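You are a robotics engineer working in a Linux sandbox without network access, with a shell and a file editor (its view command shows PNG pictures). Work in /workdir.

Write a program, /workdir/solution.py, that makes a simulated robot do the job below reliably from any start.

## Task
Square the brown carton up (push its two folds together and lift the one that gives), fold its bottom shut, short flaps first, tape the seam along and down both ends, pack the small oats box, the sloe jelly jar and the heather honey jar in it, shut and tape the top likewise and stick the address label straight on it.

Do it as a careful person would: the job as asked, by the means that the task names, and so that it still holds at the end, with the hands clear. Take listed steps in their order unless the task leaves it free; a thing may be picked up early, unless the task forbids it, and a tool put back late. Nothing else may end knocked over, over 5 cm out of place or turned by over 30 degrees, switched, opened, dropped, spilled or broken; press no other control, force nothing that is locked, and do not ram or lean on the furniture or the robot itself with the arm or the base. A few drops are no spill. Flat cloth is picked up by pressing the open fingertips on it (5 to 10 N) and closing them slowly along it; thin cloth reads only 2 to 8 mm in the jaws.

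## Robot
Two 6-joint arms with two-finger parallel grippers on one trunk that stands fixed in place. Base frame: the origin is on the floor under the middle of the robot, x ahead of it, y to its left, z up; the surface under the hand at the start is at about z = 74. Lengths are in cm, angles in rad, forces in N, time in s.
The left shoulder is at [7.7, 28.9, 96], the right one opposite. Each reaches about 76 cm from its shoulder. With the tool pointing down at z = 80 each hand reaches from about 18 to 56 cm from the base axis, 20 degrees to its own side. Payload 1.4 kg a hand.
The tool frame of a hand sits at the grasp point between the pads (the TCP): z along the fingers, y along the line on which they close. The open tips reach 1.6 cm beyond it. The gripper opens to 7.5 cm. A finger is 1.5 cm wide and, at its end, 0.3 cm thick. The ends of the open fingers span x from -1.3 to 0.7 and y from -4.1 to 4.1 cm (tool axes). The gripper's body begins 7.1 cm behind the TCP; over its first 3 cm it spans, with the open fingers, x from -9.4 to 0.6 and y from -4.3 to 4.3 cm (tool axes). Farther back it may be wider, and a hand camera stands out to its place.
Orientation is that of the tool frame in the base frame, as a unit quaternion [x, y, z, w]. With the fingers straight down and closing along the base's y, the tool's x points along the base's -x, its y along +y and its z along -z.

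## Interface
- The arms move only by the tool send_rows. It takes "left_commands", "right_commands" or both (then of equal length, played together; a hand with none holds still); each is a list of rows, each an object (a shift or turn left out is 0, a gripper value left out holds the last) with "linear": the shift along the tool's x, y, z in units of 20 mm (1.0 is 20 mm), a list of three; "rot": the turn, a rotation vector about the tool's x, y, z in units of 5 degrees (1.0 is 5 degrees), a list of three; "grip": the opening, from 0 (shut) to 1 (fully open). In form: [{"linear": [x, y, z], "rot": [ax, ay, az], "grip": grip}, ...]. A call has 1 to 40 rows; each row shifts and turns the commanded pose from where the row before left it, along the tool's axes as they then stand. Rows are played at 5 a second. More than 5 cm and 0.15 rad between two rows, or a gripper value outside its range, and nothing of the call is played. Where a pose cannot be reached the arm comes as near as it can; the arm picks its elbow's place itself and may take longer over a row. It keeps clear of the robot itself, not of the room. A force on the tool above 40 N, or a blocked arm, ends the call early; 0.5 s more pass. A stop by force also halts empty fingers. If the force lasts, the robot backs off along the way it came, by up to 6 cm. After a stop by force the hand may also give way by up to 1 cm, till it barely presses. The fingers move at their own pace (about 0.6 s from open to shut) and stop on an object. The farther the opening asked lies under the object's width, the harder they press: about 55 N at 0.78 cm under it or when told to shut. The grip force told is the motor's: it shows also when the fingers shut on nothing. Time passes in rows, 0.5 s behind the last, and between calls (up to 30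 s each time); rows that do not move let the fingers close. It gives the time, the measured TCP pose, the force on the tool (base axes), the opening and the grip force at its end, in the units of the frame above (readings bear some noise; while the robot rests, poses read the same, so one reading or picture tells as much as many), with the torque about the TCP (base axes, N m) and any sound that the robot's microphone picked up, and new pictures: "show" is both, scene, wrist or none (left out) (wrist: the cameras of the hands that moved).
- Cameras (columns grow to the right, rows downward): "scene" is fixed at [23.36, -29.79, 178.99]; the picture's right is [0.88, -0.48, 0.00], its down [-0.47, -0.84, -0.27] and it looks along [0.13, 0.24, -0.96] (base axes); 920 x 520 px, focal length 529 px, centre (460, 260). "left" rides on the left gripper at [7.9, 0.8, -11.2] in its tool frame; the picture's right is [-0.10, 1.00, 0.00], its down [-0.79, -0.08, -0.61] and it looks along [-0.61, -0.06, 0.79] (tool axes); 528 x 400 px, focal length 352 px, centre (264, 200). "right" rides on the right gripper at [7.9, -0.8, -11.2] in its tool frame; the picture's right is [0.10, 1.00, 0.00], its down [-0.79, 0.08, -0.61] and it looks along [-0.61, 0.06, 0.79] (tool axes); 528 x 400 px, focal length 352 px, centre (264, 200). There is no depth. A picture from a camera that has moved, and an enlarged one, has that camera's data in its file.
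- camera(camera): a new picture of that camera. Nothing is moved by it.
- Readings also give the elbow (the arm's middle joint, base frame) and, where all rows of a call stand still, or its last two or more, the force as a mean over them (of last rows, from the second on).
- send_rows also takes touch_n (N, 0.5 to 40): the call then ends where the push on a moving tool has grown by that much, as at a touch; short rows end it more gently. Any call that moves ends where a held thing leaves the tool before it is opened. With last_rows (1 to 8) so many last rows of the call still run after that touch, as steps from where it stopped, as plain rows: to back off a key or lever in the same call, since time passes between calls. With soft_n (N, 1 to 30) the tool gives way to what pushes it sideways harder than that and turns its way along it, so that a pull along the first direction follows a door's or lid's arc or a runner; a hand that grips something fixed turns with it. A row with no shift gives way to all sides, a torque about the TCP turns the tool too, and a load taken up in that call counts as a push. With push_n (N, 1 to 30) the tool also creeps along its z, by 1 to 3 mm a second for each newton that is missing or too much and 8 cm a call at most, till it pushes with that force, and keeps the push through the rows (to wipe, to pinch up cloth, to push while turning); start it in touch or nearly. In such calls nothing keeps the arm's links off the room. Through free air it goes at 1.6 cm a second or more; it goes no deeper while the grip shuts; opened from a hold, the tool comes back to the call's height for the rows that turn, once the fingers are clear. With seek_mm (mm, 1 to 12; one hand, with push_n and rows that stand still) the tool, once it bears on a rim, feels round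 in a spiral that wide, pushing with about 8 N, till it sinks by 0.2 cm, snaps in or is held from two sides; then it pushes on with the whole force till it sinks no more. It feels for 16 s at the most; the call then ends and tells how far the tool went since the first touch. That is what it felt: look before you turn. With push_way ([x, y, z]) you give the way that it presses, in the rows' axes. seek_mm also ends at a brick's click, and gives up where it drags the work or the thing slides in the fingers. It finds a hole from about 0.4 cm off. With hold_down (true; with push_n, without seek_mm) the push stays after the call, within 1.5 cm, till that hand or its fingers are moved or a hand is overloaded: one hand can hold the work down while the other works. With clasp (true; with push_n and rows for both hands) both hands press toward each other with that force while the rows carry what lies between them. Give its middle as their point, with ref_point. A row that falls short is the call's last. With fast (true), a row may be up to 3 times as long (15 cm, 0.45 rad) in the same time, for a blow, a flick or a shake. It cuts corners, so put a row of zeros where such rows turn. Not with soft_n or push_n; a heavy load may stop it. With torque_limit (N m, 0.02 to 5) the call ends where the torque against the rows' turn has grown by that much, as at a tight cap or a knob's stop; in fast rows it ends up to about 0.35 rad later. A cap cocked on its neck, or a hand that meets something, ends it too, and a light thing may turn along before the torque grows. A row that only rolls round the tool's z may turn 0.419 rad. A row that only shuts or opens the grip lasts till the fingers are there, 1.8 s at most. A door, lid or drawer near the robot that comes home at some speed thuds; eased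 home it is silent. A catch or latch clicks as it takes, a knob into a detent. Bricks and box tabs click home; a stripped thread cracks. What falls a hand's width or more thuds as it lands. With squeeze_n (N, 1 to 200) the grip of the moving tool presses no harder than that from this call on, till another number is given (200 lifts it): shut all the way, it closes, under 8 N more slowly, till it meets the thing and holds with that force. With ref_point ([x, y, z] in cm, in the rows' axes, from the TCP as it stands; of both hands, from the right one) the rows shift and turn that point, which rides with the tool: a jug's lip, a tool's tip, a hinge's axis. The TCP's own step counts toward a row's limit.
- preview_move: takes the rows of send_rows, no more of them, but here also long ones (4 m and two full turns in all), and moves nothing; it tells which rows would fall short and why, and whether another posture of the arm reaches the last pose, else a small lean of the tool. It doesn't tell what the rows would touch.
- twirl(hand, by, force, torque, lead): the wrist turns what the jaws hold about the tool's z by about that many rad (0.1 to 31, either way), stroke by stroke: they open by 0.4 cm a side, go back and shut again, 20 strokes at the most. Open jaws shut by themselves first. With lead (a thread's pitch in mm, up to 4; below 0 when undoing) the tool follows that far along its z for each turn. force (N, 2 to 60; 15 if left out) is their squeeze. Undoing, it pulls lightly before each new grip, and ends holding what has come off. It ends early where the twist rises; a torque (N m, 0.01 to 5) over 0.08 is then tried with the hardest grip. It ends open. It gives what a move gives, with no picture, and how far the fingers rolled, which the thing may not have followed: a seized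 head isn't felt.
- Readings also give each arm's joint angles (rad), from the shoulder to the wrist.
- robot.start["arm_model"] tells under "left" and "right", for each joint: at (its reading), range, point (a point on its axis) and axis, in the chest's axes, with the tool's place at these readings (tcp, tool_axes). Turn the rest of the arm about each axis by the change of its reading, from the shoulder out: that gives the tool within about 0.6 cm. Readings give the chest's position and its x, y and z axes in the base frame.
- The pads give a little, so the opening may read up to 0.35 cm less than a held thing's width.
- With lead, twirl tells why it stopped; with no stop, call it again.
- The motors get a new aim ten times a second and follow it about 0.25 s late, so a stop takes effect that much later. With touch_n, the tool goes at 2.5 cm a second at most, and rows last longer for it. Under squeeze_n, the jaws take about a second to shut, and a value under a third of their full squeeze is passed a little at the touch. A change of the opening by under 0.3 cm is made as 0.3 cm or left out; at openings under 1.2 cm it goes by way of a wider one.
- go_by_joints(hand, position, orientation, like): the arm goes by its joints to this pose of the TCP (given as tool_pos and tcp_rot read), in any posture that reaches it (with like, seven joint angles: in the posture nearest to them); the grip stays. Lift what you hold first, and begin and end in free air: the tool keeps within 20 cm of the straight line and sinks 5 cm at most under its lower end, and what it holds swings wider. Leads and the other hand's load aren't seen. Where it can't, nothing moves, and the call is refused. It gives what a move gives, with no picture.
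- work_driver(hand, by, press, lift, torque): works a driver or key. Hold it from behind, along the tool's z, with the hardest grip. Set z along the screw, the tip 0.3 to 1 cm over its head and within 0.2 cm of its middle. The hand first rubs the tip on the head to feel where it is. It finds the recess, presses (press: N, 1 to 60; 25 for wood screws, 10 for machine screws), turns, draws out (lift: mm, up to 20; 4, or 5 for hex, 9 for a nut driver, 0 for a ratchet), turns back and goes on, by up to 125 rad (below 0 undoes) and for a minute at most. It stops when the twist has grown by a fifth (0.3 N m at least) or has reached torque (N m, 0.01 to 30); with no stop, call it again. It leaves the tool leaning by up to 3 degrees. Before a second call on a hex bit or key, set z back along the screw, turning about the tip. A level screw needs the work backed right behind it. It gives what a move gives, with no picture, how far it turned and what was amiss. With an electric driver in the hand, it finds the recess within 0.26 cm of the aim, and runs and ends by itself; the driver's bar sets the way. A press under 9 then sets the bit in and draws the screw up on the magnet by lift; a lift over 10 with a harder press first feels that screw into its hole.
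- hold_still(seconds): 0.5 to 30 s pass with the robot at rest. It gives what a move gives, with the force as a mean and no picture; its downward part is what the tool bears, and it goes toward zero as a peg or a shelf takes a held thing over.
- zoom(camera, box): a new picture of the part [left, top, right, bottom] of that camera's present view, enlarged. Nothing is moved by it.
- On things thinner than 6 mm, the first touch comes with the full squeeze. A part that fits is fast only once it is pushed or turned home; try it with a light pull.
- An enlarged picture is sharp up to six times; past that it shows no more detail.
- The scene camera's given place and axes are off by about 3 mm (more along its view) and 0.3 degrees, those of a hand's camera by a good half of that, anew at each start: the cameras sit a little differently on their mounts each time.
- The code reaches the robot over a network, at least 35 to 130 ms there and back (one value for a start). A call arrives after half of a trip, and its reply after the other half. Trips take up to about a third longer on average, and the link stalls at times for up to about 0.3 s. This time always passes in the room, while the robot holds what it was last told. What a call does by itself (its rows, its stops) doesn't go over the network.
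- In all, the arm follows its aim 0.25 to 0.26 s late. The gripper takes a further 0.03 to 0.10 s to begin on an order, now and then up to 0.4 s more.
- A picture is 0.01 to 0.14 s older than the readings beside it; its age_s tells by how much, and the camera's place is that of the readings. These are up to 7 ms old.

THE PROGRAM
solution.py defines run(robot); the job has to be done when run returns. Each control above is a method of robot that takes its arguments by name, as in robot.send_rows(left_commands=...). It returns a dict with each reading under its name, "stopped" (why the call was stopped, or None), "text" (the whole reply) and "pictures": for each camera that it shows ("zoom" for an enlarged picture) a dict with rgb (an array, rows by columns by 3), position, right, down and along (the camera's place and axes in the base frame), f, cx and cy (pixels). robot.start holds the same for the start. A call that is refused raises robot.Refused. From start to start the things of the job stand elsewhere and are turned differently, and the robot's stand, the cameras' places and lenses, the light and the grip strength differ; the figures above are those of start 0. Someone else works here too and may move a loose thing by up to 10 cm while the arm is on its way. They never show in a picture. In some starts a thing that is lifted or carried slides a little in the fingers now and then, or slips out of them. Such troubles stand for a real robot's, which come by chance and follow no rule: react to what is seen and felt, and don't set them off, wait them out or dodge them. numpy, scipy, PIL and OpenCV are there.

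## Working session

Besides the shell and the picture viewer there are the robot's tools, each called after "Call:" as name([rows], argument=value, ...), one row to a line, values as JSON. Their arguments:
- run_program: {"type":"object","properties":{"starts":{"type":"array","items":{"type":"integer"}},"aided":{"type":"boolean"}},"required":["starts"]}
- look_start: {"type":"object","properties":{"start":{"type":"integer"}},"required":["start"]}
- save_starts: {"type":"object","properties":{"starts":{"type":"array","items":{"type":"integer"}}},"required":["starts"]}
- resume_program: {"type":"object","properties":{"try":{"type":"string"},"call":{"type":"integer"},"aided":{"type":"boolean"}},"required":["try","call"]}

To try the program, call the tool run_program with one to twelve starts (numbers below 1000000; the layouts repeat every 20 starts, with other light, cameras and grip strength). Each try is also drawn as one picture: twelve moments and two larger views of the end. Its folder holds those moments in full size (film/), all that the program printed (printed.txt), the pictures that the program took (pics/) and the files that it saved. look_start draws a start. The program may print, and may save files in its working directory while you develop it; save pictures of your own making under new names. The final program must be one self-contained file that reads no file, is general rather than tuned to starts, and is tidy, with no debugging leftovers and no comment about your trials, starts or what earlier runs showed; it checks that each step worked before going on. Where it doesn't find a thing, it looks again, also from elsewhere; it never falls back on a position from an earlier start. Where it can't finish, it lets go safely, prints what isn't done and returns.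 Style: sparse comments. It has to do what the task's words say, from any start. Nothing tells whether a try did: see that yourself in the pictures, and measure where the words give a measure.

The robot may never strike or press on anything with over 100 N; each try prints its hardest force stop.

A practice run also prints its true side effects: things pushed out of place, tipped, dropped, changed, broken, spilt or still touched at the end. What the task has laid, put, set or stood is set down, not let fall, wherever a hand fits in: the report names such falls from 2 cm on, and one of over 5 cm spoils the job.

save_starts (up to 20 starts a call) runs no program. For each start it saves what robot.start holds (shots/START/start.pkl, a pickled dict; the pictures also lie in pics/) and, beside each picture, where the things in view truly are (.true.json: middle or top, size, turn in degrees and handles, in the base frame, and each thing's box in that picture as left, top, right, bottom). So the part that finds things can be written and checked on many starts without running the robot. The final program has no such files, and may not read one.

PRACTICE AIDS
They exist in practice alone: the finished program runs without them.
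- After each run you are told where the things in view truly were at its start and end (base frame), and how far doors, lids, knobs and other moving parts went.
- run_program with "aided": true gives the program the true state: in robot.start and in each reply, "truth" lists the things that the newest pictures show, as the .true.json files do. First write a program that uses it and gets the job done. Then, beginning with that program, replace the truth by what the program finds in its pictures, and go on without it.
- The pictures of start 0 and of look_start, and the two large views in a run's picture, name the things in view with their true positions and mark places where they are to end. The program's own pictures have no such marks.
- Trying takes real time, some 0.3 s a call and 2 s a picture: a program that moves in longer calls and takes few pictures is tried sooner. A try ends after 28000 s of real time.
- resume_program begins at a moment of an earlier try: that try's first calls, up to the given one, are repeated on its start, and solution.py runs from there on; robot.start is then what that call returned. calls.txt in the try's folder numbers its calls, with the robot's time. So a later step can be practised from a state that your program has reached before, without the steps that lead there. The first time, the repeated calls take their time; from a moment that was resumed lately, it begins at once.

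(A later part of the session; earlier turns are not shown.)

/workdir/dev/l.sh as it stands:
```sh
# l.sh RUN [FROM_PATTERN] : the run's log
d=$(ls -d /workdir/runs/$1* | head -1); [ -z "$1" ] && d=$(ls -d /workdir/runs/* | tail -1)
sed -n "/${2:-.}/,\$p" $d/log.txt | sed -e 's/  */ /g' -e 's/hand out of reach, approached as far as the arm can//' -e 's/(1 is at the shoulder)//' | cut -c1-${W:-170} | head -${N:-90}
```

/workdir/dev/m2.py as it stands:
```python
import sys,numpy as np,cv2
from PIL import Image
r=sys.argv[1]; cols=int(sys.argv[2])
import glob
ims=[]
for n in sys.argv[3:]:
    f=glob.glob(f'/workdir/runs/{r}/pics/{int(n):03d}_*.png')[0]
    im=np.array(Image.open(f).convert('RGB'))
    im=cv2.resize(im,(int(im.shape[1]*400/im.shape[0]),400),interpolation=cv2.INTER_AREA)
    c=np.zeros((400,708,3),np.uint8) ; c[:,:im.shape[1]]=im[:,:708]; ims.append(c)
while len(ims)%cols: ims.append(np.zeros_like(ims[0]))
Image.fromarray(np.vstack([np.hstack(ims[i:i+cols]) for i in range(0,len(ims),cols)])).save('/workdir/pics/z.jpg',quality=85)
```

```bash
cd /workdir/dev; N=60 W=190 ./l.sh 145_start124 "^-- ck 8"; cat s_tape.py
```

```text
-- ck 8 call 370 real 620
== tape_other_end () t459
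 look#176 slr [0.44] d0.13 o[ 38.2 -13.1 86.6] yaw-76 th90 err[-0.4 -0.7] 1 th1 flaps 90 90 90 91 / 90 91 90 90
 hold 2.0
 held shut [ 0.29 -0.85 0.08]
 take gun 2.0
 found gun k0 0.35 true[ 34. -67.6 76.9] yaw30.0 tilt0 err[ 1. -0.1] 1
 [477.3] gripped | r [ 31.3 -70.2 76. ] e[0.5 0.1 0.9] r1.4 F[ 1 -2 2] w2.18
 in hand gun [-0.31 0.01 -0.05] [0. 0.6 0. ] 0.07
 in hand gun [1.9 0.24 1.21] [ 1.3 -8.6 -0.3] 0.27
 look#183 sl [0.62] d0.19 o[ 38.2 -13.1 86.6] yaw-76 th90 err[-0.1 -1. ] 0 th1 flaps 90 90 90 91 / 90 90 90 90
 roller [14.1 -0.9 -1.3]
 roller [ 5.9 -2.3 4.6]
 roller [ 6.4 -1.2 5.5]
 roller [ 6.5 -0.8 6.3]
 roller [ 6.4 -0.8 7. ]
 roller [ 6.4 -0.8 7.7]
 roller [ 6.5 -0.8 8.5]
 roller [ 6.5 -0.7 9.2]
 roller [ 6.4 -0.8 9.9]
 roller [ 3.6 -3.9 3.2]
 roller [-6.3 -3.4 3.3]
 roller [-7.8 0.6 18.8]
 ! tight way 0.5 ('right', 'b(41,-13):1.5')
 in hand gun [ 0.74 -0.02 0.05] [-0. -0.2 -0. ] 0.28
FAILED the gun was not found again


# ---------------------------------------------------------------- taping

def gun_at(p, way, slope):
    """The gun with its roller at p; its handle leans by `slope` the way that it goes."""
    u, v = -Z * math.cos(rad(slope)) - way * math.sin(rad(slope)), Z * math.sin(rad(slope)) - way * math.cos(rad(slope))
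    return tip(p, np.column_stack([u, v, np.cross(u, v)]), ROLLER)


class Taper(Carrier):
    cradle = None

    def wielding(self, gun, force=0 * Z):
        hold = self.held["right"][1]
        roller = apply(inv(hold), ROLLER)
        return self.bearing("right", ease("right", gun @ hold, roller), (force, roller))

    def take_gun(self):
        """Where the wrist can't turn as far as the handle lies, the jaws turn the gun the rest of the way."""
        about = lambda k: pose(GRIP[:3, 3], turn(Z, rad(k)) @ GRIP[:3, :3])
        self.take("right", "gun", [(abs(k) / 12, about(k)) for k in range(0, 29, 4)], GRIP)
        found = self.taken @ inv(GRIP)
        if self.cradle is None or gap(found, self.cradle)[0] > 2.5:
            self.cradle = found

    def put_gun(self):
        self.put("right", (*self.cradle[:2, 3], azimuth(self.cradle[:3, 0])))

    def roll(self, *steps, mend=0.3):
        """Takes the roller through (along, up, slope, force along, force up) steps."""
        c = self.carton
        self.go("right", [self.wielding(gun_at(c.o + a * c.a + u * c.u + self.aside * c.b, -c.a, slope), fa * c.a + fu * c.u) for a, u, slope, fa, fu in steps], speed=4)
        roller = apply(inv(c.T) @ self.at("right") @ inv(self.held["right"][1]), ROLLER)
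        self.aside = np.clip(self.aside - mend * roller[1], -1.5, 1.5)
        self.report_gun(roller)  #D
        return roller

    def stroke(self):
        """Tapes up the right end and along the seam, while the left hand holds the carton till the tape does.
        Pressed against the end, the roller runs over the corner by itself; the left hand leans against it, or the carton would tip."""
        c, top, end = self.carton, HINGE["front"] + BOARD + WHEEL, LONG + BOARD + WHEEL
        low, self.aside = top - WHEEL - (5.8 if c.o[2] > TABLE + 9 else 5.3), 0.0
        self.travel(right=ease("right", gun_at(c.o + (end + 6) * c.a + low * c.u, -c.a, -8) @ self.held["right"][1]))
        slid = self.check_hold("right")
        if slid is None or slid > 3.5:
            raise Amiss("the gun has slipped in the jaws")
        self.carton = self.glance(loose=1.0, bend=0.02) or c
        roller = self.roll((end + 2, low, -8, 0, 0), mend=0.6)
        if math.dist(roller, (end + 2, 0, low)) > 4:
            raise Amiss("the gun is caught")
        low += np.clip(low - roller[2], 0, 0.8)
        self.go("left", pushing("left", self.pressing, 3.5 * c.a - HOLD * Z), speed=6)
        wall = self.roll((end, low, -8, -5, 0), (end, top - 2.4, -8, -5, 0.5))[0]
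        for up in np.arange(top - 1.6, top + 3, 0.7):
            along, _, height = self.roll((end, up, -6, -4.2, 0.5))
            if along < wall - 1.0 and height > top - 1.5:
                break
        top = np.clip(height, top - 1.2, top + 0.4)
        self.roll((min(along, 10), top, -3, -1, -5), (4, top, 5, -1, -6))
        self.lift_off("left")
        self.park("left")
        self.roll((-8, top, 5, -0.3, -6))
        self.roll((-8, top + 4, 3, 0, 0), (-8, top + 12, 0, 0, 0))

    def taped(self):
        """Whether tape lies down the right end and along the top."""
        c, top = self.carton, HINGE["front"] + BOARD
        views, found = self.views_of(c.o + 5 * c.a, 36), []
        for normal, places in ((c.a, [(LONG + BOARD, top - d) for d in (1, 2, 3)]), (c.u, [(a, top) for a in range(-5, 10, 2)])):
            for a, u in places:
                points = c.o + a * c.a + u * c.u + np.outer((-1.2, 1.2, -5, 5), c.b)
                steps = []
                for view in views:
                    uv, facing = project(view.pic, points), unit(view.eye - points[0]) @ normal
                    if facing > 0.18 and view.clear(uv, (points - view.eye) @ view.pic["along"]).all():
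                        warm, gloss = (view.read(layer, uv) @ (0.5, 0.5, -0.5, -0.5) for layer in ("warm", "light"))
                        steps.append(abs(warm) + max(0, gloss))
                found.append(max(steps, default=np.nan))
        print('   tape', np.round(found, 1))  #D
        return np.sum(np.less(found[:3], 0.13)) < 2 and np.sum(np.less(found[3:], 0.13)) < 2


# ---------------------------------------------------------------- turning the carton

SLIGHT = 0.3


def spinning_hands(carton, spot, by, blocks):
    """Two fingertips that turn the carton from opposite walls as they take it to the spot. For a slight turn they clasp it."""
    states = [carton.but(pose(carton.o + s * (vec(*spot[:2], carton.o[2]) - carton.o), turn(Z, s * by) @ carton.T[:3, :3])) for s in np.linspace(0, 1, 7)]
    plans = []
    for walls in itertools.permutations(HINGE, 2):
        if ACROSS[walls[0]] != walls[1]:
            continue
        rooms, ways = [], {}
        for hand, name in zip(SIDE, walls):
            variants = []
            for roll, tilt, lean in itertools.product((1, -1), (0.2, 0.45, 0.7), (0, 0.45, -0.45)):
                way = []
                for c in states:
                    middle, _, inward, half = c.wall(name)
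                    along = np.cross(inward, Z)
                    p = middle + (abs(by) > SLIGHT) * math.copysign(half - 2, by) * along + 2.8 * Z - BOARD * inward
                    way.append((touching(p, axes(tilt * inward + lean * along - Z, x=roll * along), inward), inward))
                cramped = max(0, 1.2 - margin(hand, way[0][0], worked=carton.blocks()))
                variants.append((tilt + abs(lean) + cramped, [T for T, _ in way[::2]], way))
            room, (cost, _, ways[hand]) = pick(hand, variants, blocks)
            rooms.append(room - cost)
        rooms += [between(balls("left", A), balls("right", B)) - 1.5 for (A, _), (B, _) in zip(*ways.values())]
        plans.append((min(rooms), ways, states[-1]))
    return max(plans, key=lambda plan: plan[0])


def tumbled(carton, spot, s):
    """The carton part of the way through a quarter turn that takes its top away from the robot and its middle to the spot."""
    local = apply(inv(carton.T), carton.cloud()[:, :3])
    middle = (local.min(0) + local.max(0)) / 2
    yaw = turn(Z, s * wrap(FACING - azimuth(carton.a)))
    at = (1 - s) * apply(carton.T, middle) + s * vec(*spot, 0)
    c = carton.but(tip(at, yaw @ turn(carton.a, -s * math.pi / 2) @ carton.T[:3, :3], middle))
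    return c.but(pose((TABLE + BOARD / 2 - c.cloud()[:, 2].min()) * Z) @ c.T)


def clasping_hands(carton, spot, blocks):
    """Fingertips on the end walls, which hold only with their broad edge. They turn with the carton as far as they can."""
    parts = np.linspace(0, 1, 7)
    states, pivot = [tumbled(carton, spot, s) for s in parts], (0, -1.5, -1.2) if carton.u[2] > 0.5 else (0, 0, 2.4)
    plans = []
    for sweep in (90, 75, 60):
        rooms, ways = [], {}
        for hand in SIDE:
            variants = []
            for slope, first, roll in itertools.product((47, 41, 55), range(10, 86, 10), (1, -1)):
                way = []
                for c, s in zip(states, parts):
                    inward, down = SIDE[hand] * c.a, turn(c.a, rad(first - min(sweep, 90 * s))) @ -Z
                    R = axes(math.cos(rad(slope)) * inward + math.sin(rad(slope)) * down, x=roll * np.cross(inward, down))
                    way.append(touching(apply(c.T, pivot) - (LONG + BOARD) * inward, R, inward))
                cramped = max(0, 1.6 - min(margin(hand, way[k], worked=states[k].blocks()) for k in (0, 6)))
                variants.append((abs(slope - 49) / 20 + abs(first - sweep / 2) / 150 + cramped, way, way))
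            room, (cost, _, ways[hand]) = pick(hand, variants, blocks, 2.5)
            rooms.append(room - cost)
        plans.append((min(rooms) + sweep / 25, ways, states))
        print('   clasp', sweep, np.round(rooms, 1))  #D
        if min(rooms) > 1.4:
            break
    return max(plans, key=lambda plan: plan[0])[1:]


class Turner(Taper):
    def tumble(self, spot):
        ways, states = clasping_hands(self.carton, spot, self.around())
        off = lambda h, k, up=0: ease(h, pose(up * Z - 2.5 * SIDE[h] * states[k].a) @ ways[h][k])
        hold = lambda h, k, up, lift: pushing(h, ease(h, backed(ways[h][k], 0, up)), 9 * SIDE[h] * states[k].a + lift * Z)
        self.approach(**{h: off(h, 0, 2) for h in SIDE}, grips=SHUT)
        self.move(**{h: [off(h, 0), ways[h][0], hold(h, 0, 0, 0)] for h in SIDE}, speed=7)
        if PEEK: self.peek()  #D
        self.maybe = [states[-1], self.carton]
        self.move(**{h: [hold(h, k, 1.6, 0.7) for k in range(6)] for h in SIDE}, speed=8, spin=0.4)
        if PEEK: self.peek()  #D
        self.move(**{h: hold(h, 6, -0.6, -1) for h in SIDE}, speed=5)
        if PEEK: self.peek()  #D
        self.move(**{h: [backed(ways[h][6], 0, -0.3), off(h, 6), off(h, 6, 3)] for h in SIDE}, speed=7)
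        self.carton = states[-1]
        self.park()

    def spin(self, spot, by):
        """Turns the carton by this angle, or by the part of it that the hands have room for."""
        plans = []
        for part in (1, 0.75, 0.55, 0.35):
            plans.append((*spinning_hands(self.carton, spot, part * by, self.around()), 0.8 if abs(part * by) > SLIGHT else 6.0))
            if plans[-1][0] > 0.3 or abs(part * by) <= SLIGHT:
                break
        room, ways, after, squeeze = max(plans, key=lambda plan: plan[0])
        print('   spin', round(deg(by)), part, round(room, 1))  #D
        self.approach(**{h: ease(h, pose(4 * Z - 2 * way[0][1]) @ way[0][0]) for h, way in ways.items()}, grips=SHUT)
        self.move(**{h: [pose(-2 * way[0][1]) @ way[0][0]] + [pushing(h, T, squeeze * inward) for T, inward in way] for h, way in ways.items()}, speed=8)
        self.move(**{h: [way[-1][0]] + [ease(h, pose(up * Z - 2.5 * way[-1][1]) @ way[-1][0]) for up in (0, 5)] for h, way in ways.items()}, speed=10)
        self.look(after, loose=3.0, bend=0.02)
```

```bash
cd /workdir/dev; cat s_flaps.py; N=8 W=190 ./l.sh 145_start120 "^-- ck 5" | head -0; grep -n "" ../runs/145_start120/log.txt | sed -n '/-- ck 4/,/-- ck 6/p' | cut -c1-170 | head -70
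```

```text
# ---------------------------------------------------------------- folding an end shut

CREASE = {"left": 34, "right": 34, "front": 54, "back": 54}
LONG_FLAPS = "front", "back"
HOLD = 19
ACROSS = {"left": "right", "right": "left", "front": "back", "back": "front"}


def touching(p, R, push):
    """Tool pose whose shut fingertips just meet a surface at p, pushing along `push`."""
    k = R.T @ unit(push)
    return tip(p, R, vec(-0.3 + 0.9 * np.clip(3 * k[0], -1, 1), 0.3 * np.clip(3 * k[1], -1, 1), 1.6))


def leaning(carton, hand, tilt):
    """Fingers down, camera toward the robot, and the hand leant to its own side."""
    return axes(-Z + math.tan(rad(tilt)) * SIDE[hand] * carton.a, x=-carton.b)


def on_flap(carton, name, along, r, angle, off=0.0):
    """A place on the flap's outer face and the way to push there."""
    middle, way, inward, _ = carton.wall(name)
    f = rad(angle)
    push = inward * math.cos(f) - carton.u * math.sin(f)
    return middle + HINGE[name] * carton.u + along * way + r * (carton.u * math.cos(f) + inward * math.sin(f)) - (BOARD + off) * push, push


def raking(carton, hand, last, blocks, other=None):
    """The start, and the poses, ways to push and forces, of fingertips that fold a short flap in to this angle."""
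    inward, name, variants = carton.wall(hand)[2], hand + " flap", []
    arc = (42, 6.2), (62, 5.9), (80, 5.5), (100, 5.1), (min(last, 128), 4.7), (last, 4.4)
    flaps = [block(*carton.but(**{hand: rad(a)}).panels()[name]) for a, _ in arc]
    for tilt, lean, roll in itertools.product((-2, 6, 14, 22), (-8, 0, 8, 18), (-60, -30, 0, 30, 60)):
        R = turn(carton.a, rad(lean)) @ leaning(carton, hand, tilt) @ turn(Z, rad(roll))
        way = [touching(p, turn(np.cross(Z, inward), rad(max(0, a - 135) / 3)) @ R, push) for a, r in arc for p, push in [on_flap(carton, hand, -4.5, r, a)]]
        cramped = max(0, -min(clearance(balls(hand, way[k])[TIPS:], [flaps[k]]) for k in (0, 2, 5)))
        start = touching(on_flap(carton, hand, -4.5, 4.8, 0, 2.0)[0], R, inward)
        variants.append((cramped + abs(tilt - 6) / 80 + abs(lean) / 80 + abs(roll) / 100, way + [start]))
    room, (cost, (*way, start)) = pick(hand, variants, blocks + carton.blocks(name), other=other)
    print('   rake', hand, round(room, 1), round(cost, 1))  #D
    while clearance(balls(hand, start)[:-LINKS], [block(*carton.panels()[name])]) < 1.5:
        start = pose(-0.5 * inward) @ start
    return start, [(T, on_flap(carton, hand, 0, r, max(30, a - 12))[1], CREASE[hand] * min(1.25, 0.6 + a / 200) / r) for T, (a, r) in zip(way, arc)]


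def pinching(carton, name, along, tilt, roll, deep=3.4):
    middle, way, inward, _ = carton.wall(name)
    p = middle + (HINGE[name] + FLAP - deep) * carton.u + along * way + (6 * math.sin(carton.flaps[name]) - BOARD / 2) * inward
    return tip(p, axes(-carton.u + math.tan(rad(tilt)) * way, x=roll * way))


def shearing_hands(now, spot, blocks):
    upright = standing(now.o, azimuth(now.a), STILTS, now.angle)
    states = [upright.but(**now.flaps)] + [upright.but(blend(upright.T, spot.T, s), a) for s, a in ((0.5, max(now.angle, rad(65))), (1, rad(90)), (1, rad(120)), (1, rad(146)))]
    rooms, holds = [], {}
    for h, name, places in (("left", "front", (-8.8, -7.5, -6, -4.5, -3)), ("right", "right", (0, -2, 2))):
        variants = []
        for tilt, roll, along in itertools.product((12, 24, 36, 44), (1, -1), places):
            way = [pinching(c, name, along, tilt, roll) for c in states]
            cramped = 2 * max(0, 0.8 - min(clearance(balls(h, way[0], w), states[0].blocks(name + " flap", name)) for w in (1, 2.2, 3.4)))
            if holds:
                cramped += max(0, 1 - between(balls("left", holds["left"][-1]), balls(h, way[-1])))
            variants.append((abs(tilt - 24) / 60 + abs(along - places[0]) / 10 + cramped, way))
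        room, (cost, holds[h]) = pick(h, variants, blocks)
        rooms.append(room - cost)
    return rooms + [min(between(balls("left", A), balls("right", B)) for A, B in zip(*holds.values()))], holds


# Flap angle, distance from the crease, share of the hand's lean, force and its angle.
PLOUGH = (22, 5.8, 0, 5.5, 42), (42, 6.5, 0, 7.5, 42), (58, 6.7, 0.1, 8.5, 45), (74, 6.4, 0.4, 10, 58), (90, 5.9, 0.8, 12, 76), (91, 4.5, 1, 15, 86)
# Flap angle, the hand's lean, its opening, distance from the crease and force.
HOOK = ((30, 30, BOARD, 4.6, 0), (50, 48, BOARD, 4.6, 2), (48, 28, 2.8, 5.9, 6.5), (61, 18, 3.4, 6.1, 8.5), (74, 8, 4.0, 6.0, 10.5), (86, -3, 4.5, 5.7, 12.5),
        (91, -3, 4.5, 5.2, 19))


def astride(carton, name, along, tilt, roll, angle, lean, opening, r):
    """Tool pose with the outer fingertip on a flap and the inner one beyond its edge."""
    _, way, inward, _ = carton.wall(name)
    up, across = (carton.u * math.cos(rad(a)) + inward * math.sin(rad(a)) for a in (lean, lean + 90))
    return tip(on_flap(carton, name, along, r, angle)[0] + opening / 2 * across, axes(math.tan(rad(tilt)) * way - up, x=roll * way))


def back_hand(carton, blocks, deep):
    variants, flap, angle = [], carton.blocks("back", "right flap"), deg(carton.flaps["back"])
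    for tilt, roll, along, lean in itertools.product((-33, -22, -10, 0, 12), (1, -1), (5.7,) if deep else (3, 5), (0,) if deep else (0, 10, 20)):
        leant = lean + (0 if deep else np.clip(angle - 15, 0, 30))
        steps = (angle, leant, BOARD, 4.6), (0, 0, 4.0, -0.2) if deep else (leant, leant, BOARD, 4.6), *(step[:4] for step in HOOK)
        way = [astride(carton, "back", along + 2 * (roll > 0 and not deep), tilt, roll, *step) for step in steps]
        cramped = deep * max(0, -clearance(balls("right", way[1], 4.0)[2 * len(FINGER):], flap))
        variants.append((abs(tilt + 22) / 60 + lean / 25 + along / 20 + 2 * cramped, way[1:], way))
    return pick("right", variants, blocks, opening=3.0)


def front_hand(carton, blocks, other):
    sweep = [block(*carton.but(back=rad(a)).panels()["back flap"]) for a in (25, 45, 65)]
    variants = []
    for along, tilt, (first, last), roll in itertools.product((-3, -5, -7), (33, 42), ((0, 35), (8, 35), (0, 45), (0, 25)), (0, -20)):
        at = lambda s: turn(carton.a, rad(first + s * (last - first))) @ leaning(carton, "left", tilt) @ turn(Z, -s * rad(roll))
        way = [touching(p, at(s), push) for a, r, s, *_ in PLOUGH for p, push in [on_flap(carton, "front", along, r, a)]]
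        start = touching(on_flap(carton, "front", along, 5.8, min(10, deg(carton.flaps["front"])), 3.2)[0], at(0), carton.b)
        cramped = max(0, 0.8 - clearance(balls("left", way[-1]), sweep))
        variants.append((cramped + abs(along) / 15 + tilt / 60 + first / 15 + last / 100, [start] + way))
    return pick("left", variants, blocks, other=other)


def flaring_hand(carton, hand, name, along, most, blocks, other):
    """A fingertip bends the flap outward from within."""
    _, way, inward, _ = carton.wall(name)
    variants = []
    for tilt, lean, roll in itertools.product((0, 15, -15, 30, -30, 42, -42), (0, 10, -10, 22), (1, -1)):
        R = axes(math.tan(rad(tilt)) * way - math.tan(rad(lean)) * inward - Z, x=roll * way)
        steps = []
        for angle, r, off in ((0, 5.6, 2.5), (most / 3, 5.6, 0), (2 * most / 3, 5.4, 0), (most, 5.2, 0)):
            p, push = on_flap(carton, name, along, r, angle, -BOARD - off)
            steps.append((touching(p, R, -push), -push * (0 if off else (0.45 - angle / 110) * CREASE[name] / r)))
        variants.append((abs(tilt) / 60 + abs(lean) / 40, [T for T, _ in steps] + [backed(steps[0][0], 0, 3)], steps))
    return pick(hand, variants, blocks + carton.blocks(name + " flap", name), other=other)


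class Folder(Opener):
    def flare(self):
        """Bends the short flaps outward, to make room for the hand."""
        ways = {h: flaring_hand(self.carton, h, h, -2.5, -55, self.around(), None)[1][2] for h in SIDE}
        self.approach(**{h: ease(h, backed(way[0][0], 0, 4)) for h, way in ways.items()}, grips=SHUT)
        self.move(**{h: [pushing(h, T, force) for T, force in way] for h, way in ways.items()}, speed=8)
        self.move(**{h: [way[1][0], ease(h, backed(way[0][0], 0, 4))] for h, way in ways.items()}, speed=10)

    def spread(self):
        """Bends the long flaps outward, or the short ones would catch on them."""
        carton = self.carton
        other = balls("left", pinching(carton, "front", -8, -20, 1), 4.5) + vec(0, 0, 0, 1)
        room, (_, _, way) = max((flaring_hand(carton, "right", "back", along, -25, self.around(), other) for along in (5, 7.5)), key=lambda plan: plan[0] - plan[1][0])
        print('   spread', round(room, 1))  #D
        self.pinch("left", "front", np.vstack([balls("right", T) for T, _ in way]) + vec(0, 0, 0, 1))
        held = self.at("left")
        hinge = carton.wall("front")[0] + HINGE["front"] * carton.u
        bent = lambda angle: ease("left", pose(hinge, turn(carton.a, rad(angle))) @ pose(-hinge) @ held)
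        self.travel(right=ease("right", backed(way[0][0], 0, 4)), grips={"right": 0})
        self.move(right=[pushing("right", T, force) for T, force in way], speed=8,
                  left=[pushing("left", bent(7 * k), -force * [1, 1, 0] - 2 * Z) for k, (_, force) in enumerate(way)])
        self.move(right=[way[1][0], ease("right", backed(way[0][0], 0, 4))], left=bent(7), speed=10)
        self.let_go("left")
        self.park()

    def shear(self, spot):
        """Both hands work the creases past square, so that the carton stays square."""
        room, holds = shearing_hands(self.carton, spot, self.around())
        print('   shear', np.round(room, 1))  #D
        self.approach(**{h: ease(h, backed(way[0], 4.5)) for h, way in holds.items()}, grips=dict.fromkeys(SIDE, 3.4))
        self.move(**{h: way[0] for h, way in holds.items()}, speed=8)
        self.nip(*SIDE)
        up = lambda T: backed(T, 0, 0.8)
        self.move(**{h: [up(T) for T in way] for h, way in holds.items()}, speed=10)
        self.move(**{h: [up(way[3]), up(way[2]), way[2]] for h, way in holds.items()}, speed=10)
        self.carton = spot
        self.let_go("left", "right")

    def pinch(self, hand, name, other):
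        """Takes hold of the front flap or of the hand's short one, clear of the balls that the other hand will sweep."""
        carton = self.carton
        way, places = (SIDE[hand], (-8, -9, -6.5, -5)) if name == "front" else (1, (-4.2,))
        variants = [(abs(tilt - 25) / 60 + abs(along - places[0]) / 8, [pinching(carton, name, way * along, way * tilt, roll)])
                    for tilt in (0, 10, 20, 32, 44) for roll in ((1, -1) if name == "front" else (-1,)) for along in places]
        room, (_, (T,)) = pick(hand, variants, self.around() + carton.blocks(name, name + " flap"), opening=4.5, other=other)
        print('   pinch', name, round(room,1))  #D
        self.approach(**{hand: ease(hand, backed(T, 4.5))}, grips={hand: 4.5})
        self.go(hand, T, speed=8)
        self.nip(hand)

    def rake(self, most, holder=None):
        """Folds short flaps in to these angles, past level so that they stay down. Tells which of them went along.
        The holder takes the first push in line, at the flap across; after that the folded flap keeps the carton square."""
        carton, ways, swept = self.carton, {}, None
        for hand, last in most.items():
            ways[hand] = raking(carton, hand, last, self.around(), swept)
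            swept = np.vstack([balls(hand, T) for T, _, _ in ways[hand][1]])
        if holder:
            self.pinch(holder, holder if carton.flaps[holder] < rad(12) else "front", swept)
            seen = self.glance(loose=1.5, bend=0.05) or carton
            if np.abs(seen.cloud() - carton.cloud()).max() > 1.2:
                carton = self.carton = carton.but(seen.T, seen.angle)
                ways = {h: raking(carton, h, last, self.around(), self.cloud(holder)) for h, last in most.items()}
        held = holder and self.at(holder)
        self.approach(**{h: ease(h, way[0]) for h, way in ways.items()}, grips=dict.fromkeys(ways, 0))
        moved = self.carton.T @ inv(carton.T)
        aside = {h: self.miss(h, moved @ way[0]) @ carton.b for h, way in ways.items()}
        more, brace, drift = dict.fromkeys(ways, -0.6), np.zeros(3), np.zeros(3)
        goal = lambda h, k: pose(drift + aside[h] * carton.b) @ moved @ ways[h][1][k][0]
        self.move(**{h: ease(h, pose(aside[h] * carton.b) @ moved @ way[0]) for h, way in ways.items()})
        if PEEK: self.peek()  #D
        for k in range(6):
            push = {h: way[1][k][1] for h, way in ways.items()}
            for _ in range(3):
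                force = {h: (way[1][k][2] + more[h]) * push[h] for h, way in ways.items()}
                aims = {h: pushing(h, goal(h, k), force[h]) for h in ways}
                if holder:
                    aims[holder] = pushing(holder, held, brace - sum(force.values()) * [1, 1, 0] - 2 * Z)
                self.move(**aims, speed=10)
                if holder:
                    drift = -self.miss(holder, held) * [1, 1, 0]
                lag = {h: self.miss(h, goal(h, k)) @ push[h] for h in ways}
                aside = {h: np.clip(0.5 * (aside[h] + self.miss(h, goal(h, k)) @ carton.b), -1, 1) for h in ways}
                print('   lag', k, *[round(v, 1) for v in (*lag.values(), *aside.values())], drift[:2].round(1))  #D
                if PEEK and _ == 0: self.peek()  #D
                more, brace = {h: np.clip(more[h] + (1.5 if lag[h] > 0 else 0.5) * lag[h], -2, 4) for h in ways}, 0.6 * brace - drift
                if max(lag.values()) < 0.8:
                    break
            if max(lag.values()) > (1.7 if k < 3 else 2.5):
                break
        back = {h: [goal(h, i) for i in range(min(k, 4), 0, -1)] or [ways[h][0]] for h in ways}
        self.move(**{h: way + [ease(h, backed(way[-1], 0, 4))] for h, way in back.items()}, **{holder: held} if holder else {}, speed=15)
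        done = [h for h in most if k == 5 and -2.8 < lag[h] < 1.5]
        self.carton = self.carton.but(**{h: rad(min(88, 0.6 * (most[h] - 11))) for h in done})
        if holder:
            self.let_go(holder)
        return done

    def fold_long(self, deep):
        """The right hand stands astride the back flap and keeps the short flap under it down;
        the left ploughs the front flap down with its sloped side and keeps it there."""
        carton, fixed = self.carton, self.around()
        room, (_, _, back) = back_hand(carton, fixed, deep)
        print('   back', round(room, 1))  #D
        room, (_, front) = front_hand(carton, fixed, np.vstack([balls("right", T, 4 if deep else 3) for T in back[1:]]))
        print('   front', round(room, 1))  #D
        self.travel(left=ease("left", pose(-3 * carton.a - carton.b) @ front[0]), grips={"left": 0})
        self.travel(right=ease("right", backed(back[0], 4.5)), grips={"right": 4.5})
        self.go("right", back[0], speed=8)
        down = -(9 if deep else 2) * Z
        if deep:
            self.go("right", [blend(back[0], back[1], 0.4), pushing("right", back[1], down)], grip=4.0, speed=6)
        else:
            self.go("right", back[1], grip=0, rest=3, squeeze_n=25)
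        self.go("left", ease("left", front[0]), speed=10)
        k, held, more, drift = 0, self.at("right"), 0.0, np.zeros(3)
        while k < len(PLOUGH):
            a, r, _, force, way = PLOUGH[k]
            push = on_flap(carton, "front", 0, r, way)[1]
            self.move(left=pushing("left", pose(drift) @ front[k + 1], (force + more) * push), speed=8,
                      right=pushing("right", back[1], down - drift - (force + more) * push * [1, 1, 0]))
            drift = -self.miss("right", held) * [1, 1, 0]
            lag, slid = np.array([push, np.cross(carton.a, push)]) @ self.miss("left", pose(drift) @ front[k + 1])
            print('   plough', a, round(lag, 1), round(slid, 1), drift[:2].round(1), round(more, 1))  #D
            if PEEK: self.peek()  #D
            k, more = (k + 1, more) if lag < 1.5 and slid + min(0, lag) < 1.8 else (max(0, k - 1), more + 1.5)
            if more > 5:
                raise Amiss("the front flap does not go down")
        if deep:
            self.go("right", back[0], speed=8)
            self.jaws("right", 0, squeeze_n=25)
            if PEEK: self.peek(); print('      miss', self.miss('right', back[0]), self.force('right'), self.width('right'))  #D
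        held, more, drift = self.at("left"), 0.0, np.zeros(3)
        for T, (a, _, opening, r, force) in zip(back[2:], HOOK):
            push, pinched = on_flap(carton, "back", 0, r, a - 8)[1], opening < 1
            if not pinched and self.width("right") < 1:
                self.jaws("right", opening)
            for _ in range(3):
                self.move(left=pushing("left", front[-1], -15 * Z - drift - 0.5 * (force + more) * push * [1, 1, 0]), speed=8, spin=0.35,
                          right=pushing("right", pose(drift) @ T, min(19, force + more) * push), grips={"right": 0 if pinched else opening})
                drift = -self.miss("left", held) * [1, 1, 0]
                lag = self.miss("right", pose(drift) @ T) @ push
                print('   hook', a, round(lag, 1), self.miss("right", pose(drift) @ T).round(1), drift[:2].round(1), round(more, 1))  #D
                if PEEK: self.peek()  #D
                if pinched or a > 80 or lag < 0.6:
                    break
                more = min(5, more + 1.5 * lag)
        if abs(self.miss("right", pose(drift) @ T) @ carton.b) > 2.2:
            raise Amiss("the back flap does not go down")
        self.carton = carton.but(**dict.fromkeys(HINGE, math.pi / 2))

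    def hold_shut(self):
        """The left hand's open fingers press both long flaps down."""
        carton = self.carton
        variants = [(abs(tilt - 30) / 40, [astride(carton, "front", -6, tilt, -1, 90, 0, 5.0, 5.0)]) for tilt in (20, 30, 40)]
        room, (_, (shut,)) = pick("left", variants, self.around(), opening=5.0, other=self.cloud("right"))
        print('   hold', round(room, 1))  #D
        ridge = FLAP * max(0, *(math.cos(carton.flaps[name]) for name in LONG_FLAPS))
        self.travel(left=ease("left", backed(shut, 0, 3 + ridge)), grips={"left": 5.0 + ridge / 2})
        self.go("left", backed(shut, 0, 0.5), speed=8)
        self.go("left", pushing("left", shut, -HOLD * Z), grip=5.0, speed=8)
        self.carton, self.pressing = carton.but(**dict.fromkeys(HINGE, math.pi / 2)), shut
        print('   held shut', self.miss('left', shut))  #D
        if PEEK: self.peek()  #D
        if abs(self.miss("left", shut) @ carton.b) > 1.7:
            raise Amiss("the long flaps are not held down")

    def stands_up(self, name):
        """Whether the latest views show card where this flap would stand out from the shut carton."""
        c = self.carton
        hull = boxes([(frame, size + 1.6) for frame, size in c.panels().values()])
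        for angle in (0, 15, 30):
            points, found = np.array([on_flap(c, name, along, r, angle)[0] for along in range(-9, 10, 2) for r in (4.5, 6.5)]), []
            for view in self.views:
                uv = project(view.pic, points)
                found += [*view.read("brown", uv)[view.clear(uv, (points - view.eye) @ view.pic["along"]) & (view.cast(uv, *hull)[1] < 0)]]
            print('   stands', name, angle, len(found), round(np.mean(found or [0]), 2))  #D
            if len(found) > 7 and np.mean(found) > 0.92:
                return True
        return False

    def lift_off(self, hand):
        self.go(hand, [pushing(hand, self.at(hand), -3 * Z), ease(hand, backed(self.at(hand), 0, 4))], speed=10)
36:-- ck 4 call 83 real 138
37:== square () t135
38:   look#44 slr [0.68] d0.08 o[ 39.3 -12.9  86.6] yaw-78 th73 err[-0.3 -0.1] 0 th-0 flaps 0 1 0 -0 / 1 1 2 -0
39:   shear [1.5 2.  1. ]
40:   look#47 slr [0.86] d0.13 o[ 39.3 -12.9  86.6] yaw-78 th73 err[-0.4 -0. ] 0 th-0 flaps 0 1 0 -0 / 2 1 2 0
41:   look#50 slr [0.7] d0.11 o[ 38.2 -13.3  86.6] yaw-76 th89 err[-0.3 -0.1] 0 th1 flaps -1 1 0 0 / -0 1 1 1
42:-- ck 5 call 100 real 167
43:== shut_short () t155
44:   look#53 slr [0.69] d0.11 o[ 38.2 -13.3  86.6] yaw-76 th89 err[-0.3 -0.1] 0 th1 flaps -1 1 0 0 / 0 1 1 1
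45:   rake right 0.6 0.0
46:   pinch left 1.9
47:   look#56 slr [0.62] d0.13 o[ 38.2 -13.3  86.6] yaw-76 th89 err[-0.4 -0.1] 0 th2 flaps -1 1 0 0 / 0 0 1 1
48:   look#59 slr [0.7] d0.13 o[ 38.4 -13.9  86.6] yaw-75 th89 err[-0.4 -0.2] 0 th1 flaps -1 1 -0 0 / 0 0 1 1
49:   look#62 slr [0.64] d0.15 o[ 38.5 -13.9  86.6] yaw-75 th89 err[-0.1 -0.2] 1 th1 flaps -1 1 -0 0 / 0 2 1 1
50:   lag 0 0.9 -0.4 [-0.3  0.2]
51:   lag 0 0.3 -0.5 [-0.4  0.1]
52:   lag 1 -0.1 -0.4 [-0.2 -0. ]
53:   lag 2 -0.1 -0.3 [-0.1  0.1]
54:   lag 3 -0.4 -0.1 [-0.1  0.2]
55:   lag 4 -1.3 0.1 [-0.1  0.6]
56:   lag 5 -1.4 0.2 [0.2 0.4]
57:   look#65 slr [0.67] d0.10 o[ 38.4 -13.9  86.6] yaw-76 th89 err[-0.3 -0. ] 0 th1 flaps -1 1 -1 90 / -1 1 1 93
58:   rake left 0.5 0.4
59:   pinch front 2.0
60:   look#68 slr [0.73] d0.11 o[ 38.4 -13.9  86.6] yaw-76 th89 err[-0.4 -0. ] 0 th-0 flaps -1 1 -1 90 / 0 0 1 92
61:   look#71 slr [0.74] d0.12 o[ 38.4 -14.1  86.7] yaw-77 th87 err[-0.4 -0. ] 0 th-0 flaps -1 1 -1 90 / -0 1 1 92
62:   look#74 slr [0.7] d0.15 o[ 38.4 -14.2  86.6] yaw-77 th87 err[-0.4  0.5] 0 th-0 flaps -1 1 -1 90 / -1 1 1 93
63:   lag 0 1.4 -0.1 [-0.1 -0. ]
64:   lag 0 0.9 -0.1 [-0.  0.]
65:   lag 0 0.4 -0.1 [-0.1  0.1]
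66:   lag 1 -0.4 0.0 [-0.1  0. ]
67:   lag 2 -0.5 0.2 [-0. -0.]
68:   lag 3 0.3 0.3 [ 0.  -0.1]
69:   lag 4 -3.0 0.5 [ 0.1 -0.4]
70:   lag 5 -1.2 0.7 [ 0.3 -0.5]
71:   look#77 slr [0.61] d0.11 o[ 38.5 -13.6  86.6] yaw-77 th92 err[-0.3 -0.2] 0 th1 flaps -2 1 90 90 / 0 1 90 96
72:-- ck 6 call 160 real 251
```

```bash
cd /workdir/dev; grep -n "gun" ../runs/145_start124/log.txt | cut -c1-170; ls ../runs/145_start124/pics | tail -30
```

```text
130:   take gun 2.0
131:   found gun k0 0.44 true[ 33.8 -67.7  76.9] yaw31.0 tilt0 err[ 0.7 -0.6] 1
133:   in hand gun [ 0.59 -0.03  0.01] [ 0.   1.3 -0.2] 0.76
147:   in hand gun [ 0.23 -0.01 -0.01] [ 0.  -0.9 -0.1] 0.81
148:   found gun k0 0.35 true[ 34.  -67.6  76.9] yaw30.0 tilt0 err[1.8 0.6] 1
171:   take gun 2.0
172:   found gun k0 0.35 true[ 34.  -67.6  76.9] yaw30.0 tilt0 err[ 1.  -0.1] 1
174:   in hand gun [-0.31  0.01 -0.05] [0.  0.6 0. ] 0.07
175:   in hand gun [1.9  0.24 1.21] [ 1.3 -8.6 -0.3] 0.27
190:   in hand gun [ 0.74 -0.02  0.05] [-0.  -0.2 -0. ] 0.28
191:FAILED the gun was not found again
430_right.json
430_right.png
431_zoom.json
431_zoom.png
432_left.json
432_left.png
433_zoom.json
433_zoom.png
434_left.json
434_left.png
452_right.json
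452_right.png
453_zoom.json
453_zoom.png
461_right.json
461_right.png
463_right.json
463_right.png
465_scene.json
465_scene.png
466_left.json
466_left.png
467_right.json
467_right.png
469_scene.json
469_scene.png
470_left.json
470_left.png
471_right.json
471_right.png
```

```bash
cd /workdir/runs; for r in 145_start124 143_start101 143_start108 143_start115 143_start105; do echo $r; grep -m14 -E "hook|plough" $r/log.txt | grep hook | cut -c1-90; done; cat /workdir/dev/rig.py; sed -n 1,60p /workdir/dev/body.py
```

```text
145_start124
   hook 30 -0.1 [-0.2  0.3  0.5] [-0.  0.] 0.0
   hook 50 -0.2 [-0.3  0.3  0.4] [-0.1  0.1] 0.0
   hook 48 -0.5 [0.  0.3 0.6] [-0.5 -0.2] 0.0
   hook 61 -0.0 [-0.3  0.2  0.2] [-0.6 -0.2] 0.0
   hook 74 -0.8 [0.2 0.3 0.8] [-0.6 -0.2] 0.0
   hook 86 -0.5 [0.2 0.3 0.5] [-0.5 -0.2] 0.0
   hook 91 -0.2 [0.5 0.5 0.1] [-0.3 -0.1] 0.0
143_start101
   hook 30 1.1 [-0.8 -0.8 -0.3] [-0.5 -0.2] 0.0
   hook 50 0.7 [-0.6 -0.8 -0.2] [-0.8 -0.3] 0.0
   hook 48 -0.9 [0.7 0.1 0.5] [-0.9 -0.4] 0.0
   hook 61 -0.8 [ 0.7 -0.1  0.6] [-0.9 -0.4] 0.0
   hook 74 -1.2 [ 0.9 -0.3  1. ] [-0.9 -0.4] 0.0
   hook 86 -0.8 [ 1.  -0.3  0.7] [-0.9 -0.4] 0.0
   hook 91 -0.4 [ 1.3 -0.3  0.3] [-0.8 -0.5] 0.0
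143_start108
   hook 30 -0.2 [0.  0.3 0.3] [-0.  0.] 0.0
   hook 50 -0.2 [-0.   0.3  0.2] [-0.  0.] 0.0
   hook 48 -1.5 [1.  0.8 0.9] [-0.3 -0.1] 0.0
   hook 61 -0.7 [0.5 0.5 0.4] [-0.3 -0.1] 0.0
   hook 74 0.3 [-0.2  0.5 -0.4] [-0.3 -0.1] 0.0
   hook 86 0.3 [-2.2  0.1  0.1] [-0.3 -0.1] 0.0
   hook 91 -1.5 [-2.6  0.4  1.8] [-0.6 -0.1] 0.0
143_start115
143_start105
   hook 30 0.6 [-0.5 -0.  -0.5] [-0.3 -0.1] 0.0
   hook 50 0.5 [-0.3  0.1 -0.5] [-0.3 -0.1] 0.0
   hook 48 -0.1 [-0.4  0.3  0.4] [-0.9 -0.3] 0.0
   hook 61 -0.1 [-0.4  0.4  0.2] [-1.2 -0.4] 0.0
   hook 74 -0.8 [-0.   0.5  0.8] [-1.2 -0.4] 0.0
   hook 86 -0.8 [-0.   0.6  0.8] [-1.1 -0.4] 0.0
   hook 91 -0.6 [0.3 0.7 0.5] [-1.  -0.4] 0.0


# ---------------------------------------------------------------- motion

DOWN = axes(-Z, x=-X)
OPENING = 7.5
FELL_SHORT = re.compile(r"(left|right) hand out of reach.*?row (\d+).*?short by ([\d.]+) cm")


class Failed(Exception):
    """The job can't be finished."""


class Amiss(Exception):
    """A step went wrong and may be tried anew."""


def rows(path, opening):
    grip = {} if opening is None else {"grip": float(np.clip(opening / OPENING, 0, 1))}
    steps = [inv(A) @ B for A, B in zip(path, path[1:])]
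    return [{"linear": (step[:3, 3] / 2).tolist(), "rot": (rotvec(step[:3, :3]) / rad(5)).tolist(), **grip} for step in steps]


class Rig:
    """Keeps both arms' commanded poses and turns waypoints into rows."""

    def __init__(self, robot):
        self.robot, self.last = robot, robot.start
        SKEW.update(dict.fromkeys(SIDE, AS_READ))
        self.aim, self.adrift = {h: self.at(h) for h in SIDE}, set()

    def reading(self, hand):
        return pose(self.last[hand + "_tool_pos"], Rotation.from_quat(self.last[hand + "_tcp_rot"]).as_matrix())

    def at(self, hand):
        return as_true(hand, self.reading(hand))

    def force(self, hand):  #D
        return vec(*self.last[hand + "_contact_force"])  #D

    def miss(self, hand, goal):
        """The way from the fingertips to where they would be in this pose."""
        return apply(goal, TIP) - apply(self.at(hand), TIP)

    def width(self, hand):
        return self.last[hand + "_width"]

    def play(self, paths, grips=None, spare=2, **options):
        """Plays one pose a row for each hand, and goes on after a row that falls only a little short. Tells whether it got to the end."""
        n = max(len(p) for p in paths.values())
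        paths = {h: [self.aim[h]] + [ease(h, T, spare=0.015) for T in list(p) + [p[-1]] * (n - len(p))] for h, p in paths.items()}
        paths = {h: [as_read(h, T) for T in p] for h, p in paths.items()}
        parts = [max(math.ceil(max(np.divide(gap(p[i], p[i + 1]), (4.95, 0.149))) + 1e-9) for p in paths.values()) for i in range(n)]
        paths = {h: p[:1] + [blend(p[i], p[i + 1], (k + 1) / m) for i, m in enumerate(parts) for k in range(m)] for h, p in paths.items()}
        done = 0
        while done < sum(parts):
            call = {h + "_commands": rows(path[done:done + 41], (grips or {}).get(h)) for h, path in paths.items()}
            self.last = self.robot.send_rows(**call, **options)
            short = {h: (int(row), float(cm)) for h, row, cm in FELL_SHORT.findall(self.last["text"]) if h in paths}
            done = min(sum(parts), done + min((row for row, _ in short.values()), default=40))
            for h, (_, cm) in short.items():
                paths[h][done] = blend(paths[h][done], paths[h][done - 1], min(1, cm / (gap(*paths[h][done - 1:done + 1])[0] + 0.3)))
            self.aim.update({h: as_true(h, path[done]) for h, path in paths.items()})
            self.adrift |= set(short)
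            if short or self.last["stopped"]: print('   ! stop', self.last['time'], str(self.last["stopped"] or '')[:110], [l[:5]+l[55:170] for l in self.last['text'].split('\n') if 'reach' in l or 'leant' in l][:1])  #D
            if 'heard' in self.last['text']: print('   ~', [l for l in self.last['text'].split('\n') if 'heard' in l])  #D
            if "commanded pose is now the measured one" in self.last["text"]:
                self.aim, self.adrift = {h: self.at(h) for h in SIDE}, set()
            if self.last["stopped"]:
                raise Amiss(self.last["stopped"])
            if short:
                if not spare or max(cm for _, cm in short.values()) > 0.8:
                    return False
                return done == sum(parts) or self.play({h: [as_true(h, T) for T in p[done + 1:]] for h, p in paths.items()}, grips, spare - 1, **options)
        return True

    def anchor(self, hand, T):
        """Sets the commanded pose anew, in free air: after a row has fallen short it is known only roughly."""
        read = as_read(hand, T)
        try:
            self.last = self.robot.go_by_joints(hand=hand, position=read[:3, 3].tolist(), like=list(self.last[hand + "_joint angles"]),
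                                                orientation=Rotation.from_matrix(read[:3, :3]).as_quat().tolist())
        except self.robot.Refused:
            print('   ! anchor refused')  #D
            return
        print('   anchored', hand, round(gap(self.at(hand), T)[0], 1), self.last['stopped'])  #D
        if self.last["stopped"]:
            self.aim = {h: self.at(h) for h in SIDE}
            raise Amiss(self.last["stopped"])
        self.aim[hand] = T
        self.adrift.discard(hand)

    def move(self, left=None, right=None, speed=15.0, spin=0.6, grips=None, rest=0, **options):
        """Straight moves through waypoints; with both hands, their legs are played together."""
        ways = {h: [w] if np.ndim(w) == 2 else list(w) for h, w in (("left", left), ("right", right)) if w is not None}
        legs = max(len(w) for w in ways.values())
        paths, at = {h: [] for h in ways}, dict(self.aim)
        for k in range(legs):
            to = {h: w[min(k, len(w) - 1)] for h, w in ways.items()}
            n = max(max(gap(at[h], to[h])[0] / min(speed / 5, 4.9), gap(at[h], to[h])[1] / min(spin / 5, 0.147)) for h in ways)
            n = max(1, math.ceil(n - 1e-6))
            for h in ways:
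                paths[h] += [blend(at[h], to[h], (i + 1) / n) for i in range(n)]
            at.update(to)
        for h in paths:
            paths[h] += [paths[h][-1]] * rest
        return self.play(paths, grips, **options)

    def go(self, hand, way, grip=None, **options):
        return self.move(**{hand: way}, grips={hand: grip}, **options)

    def by_joints(self, hand, way, speed):
        """Rows that follow the joints' straight way through the waypoints."""
        qs = [np.clip(solve(hand, T)[0], LOW, HIGH) for T in way]
        fine = [blend(way[0], chain(hand, qs[0])[0], s) for s in np.linspace(0, 1, 21)]
        fine += [chain(hand, a + (b - a) * s)[0] for a, b in zip(qs, qs[1:]) for s in np.linspace(0, 1, 101)]
        path, at = [], way[0]
        for T, after in zip(fine, fine[1:]):
            d, a = gap(at, after)
            if d > speed / 5 or a > 0.14:
                path.append(T)
                at = T
        return path + [fine[-1]]

    def jaws(self, hand, opening, **options):
        return self.play({hand: [self.aim[hand]] * 2}, {hand: opening}, **options)

    def shift(self, hand, by, **options):
        return self.go(hand, pose(by) @ self.aim[hand], **options)

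    def settle(self, hand, goal, tries=2, within=0.2):
        """Takes up the lag of the soft joints."""
        for _ in range(tries):
            here = self.at(hand)
            d, a = gap(here, goal)
            if d < within and a < 0.02:
                break
            aim = self.aim[hand]
            self.go(hand, pose(aim[:3, 3] + goal[:3, 3] - here[:3, 3], goal[:3, :3] @ here[:3, :3].T @ aim[:3, :3]))

    def picture(self, camera, box=None):
        if box is None:
            return self.robot.camera(camera=camera)["pictures"][camera]
        return self.robot.zoom(camera=camera, box=[int(round(b)) for b in box])["pictures"]["zoom"]


def project(pic, p):
    d = np.asarray(p, float) - pic["position"]
    depth = d @ pic["along"]
    return np.stack([pic["cx"] + pic["f"] * (d @ pic["right"]) / depth, pic["cy"] + pic["f"] * (d @ pic["down"]) / depth], -1)


def ray(pic, uv):
    uv = np.asarray(uv, float)
    return (pic["along"] + (uv[..., :1] - pic["cx"]) / pic["f"] * pic["right"] + (uv[..., 1:] - pic["cy"]) / pic["f"] * pic["down"])


def on_level(pic, uv, z):
    d = ray(pic, uv)
    return pic["position"] + d * (z - pic["position"][2]) / d[..., 2:]


def mount(hand):
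    s = SIDE[hand]
    return vec(7.9, 0.8 * s, -11.2), axes(vec(-0.61, -0.06 * s, 0.79), x=vec(-0.10 * s, 1, 0))


STIFF = vec(80, 80, 80, 10, 10, 10)
YIELD = 8.2  # an arm that lies much farther off its aim counts as blocked


def tip(p, R, at=TIP):
    """Tool pose that has its point `at` on p."""
    return pose(np.asarray(p, float) - R @ at, R)


def pushing(hand, T, *loads):
    """The aim that brings the soft arm to T while it exerts these (force, tool point) loads."""
    q = solve(hand, T)[0]
    here, near = chain(hand, q)[0], [chain(hand, q + 1e-4 * d)[0] for d in np.eye(6)]
    torque = np.zeros(6)
    for load in loads:
        force, at = load if isinstance(load, tuple) else (load, TIP)
        torque += [(apply(N, at) - apply(here, at)) @ force / 1e-2 for N in near]
    bent = lambda share: chain(hand, np.clip(q + share * torque / STIFF, LOW + 0.02, HIGH - 0.02))[0]
    return bent(YIELD / max(YIELD, gap(here, bent(1))[0]))


# ---------------------------------------------------------------- room to move

FINGER = vec((-0.3, 0.15, 1.2, 0.4), (-0.3, 0.3, 0.0, 0.6), (-1.8, 0.3, -0.4, 0.6), (-0.2, 0.6, -1.8, 0.8), (-2.2, 0.6, -2.2, 0.8),
             (-4.2, 0.7, -2.4, 0.8), (-0.6, 1.2, -4.0, 1.2), (-3.4, 1.2, -4.4, 1.2), (-6.2, 1.2, -4.2, 1.2),
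             (-0.9, 1.6, -6.0, 1.6), (-4.4, 1.6, -6.0, 1.6), (-7.9, 1.6, -6.0, 1.6))
PALM = vec(*[(x, y, -7.9, 1.3) for x in (-8.4, -4.4, -0.4) for y in (-3.3, 0, 3.3)],
           *[(-4.4, 0, z, 3.0) for z in (-10.5, -13.5, -16.7)], (1.5, 0, -12.5, 1.5), (5, 0, -13, 1.5), (8.6, 0, -12.1, 2.2))
TIPS, LINKS = 10, 15


def balls(hand, T, opening=0.0, load=(), joints=None):
    """Rows of centre and radius: the fingertips first, then the hand, what it holds, and the arm."""
    one = FINGER + vec(0, opening / 2, 0, 0)
    local = np.vstack([np.stack([one, one * vec(1, -1, 1, 1)], 1).reshape(-1, 4), PALM, np.reshape(load, (-1, 4))])
    shoulder, elbow, wrist, motor = joints or chain(hand, solve(hand, T)[0])[1]
    arm = np.vstack([motor, (wrist + apply(T, (-OFFSET, 0, -HAND))) / 2, np.linspace(wrist, elbow, 6), np.linspace(elbow, shoulder, 7)])
    return np.column_stack([np.vstack([apply(T, local[:, :3]), arm]), np.r_[local[:, 3], [3.6] * 8, [4.1] * 6, 5.5]])


def block(T, size, rounding=0.0):
    return inv(T), np.asarray(size, float) / 2 - rounding, rounding


def clearance(cloud, blocks):
    least = 99.0
    for back, half, rounding in blocks:
        d = np.abs(apply(back, cloud[:, :3])) - half
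        least = min(least, (np.linalg.norm(np.maximum(d, 0), axis=1) + np.minimum(d.max(1), 0) - cloud[:, 3]).min() - rounding)
    return least


def apart(one, other):
    return (np.linalg.norm(one[:, None, :3] - other[:, :3], axis=2) - one[:, None, 3] - other[:, 3]).min()


def between(one, other):
    """Room between the two arms, whose links the robot keeps farther apart than its hands."""
```

```bash
cd /workdir/dev; python3 m2.py 145_start124 3 430 431 452 453 461 463 465 467 471
```

```text
(no output)
```

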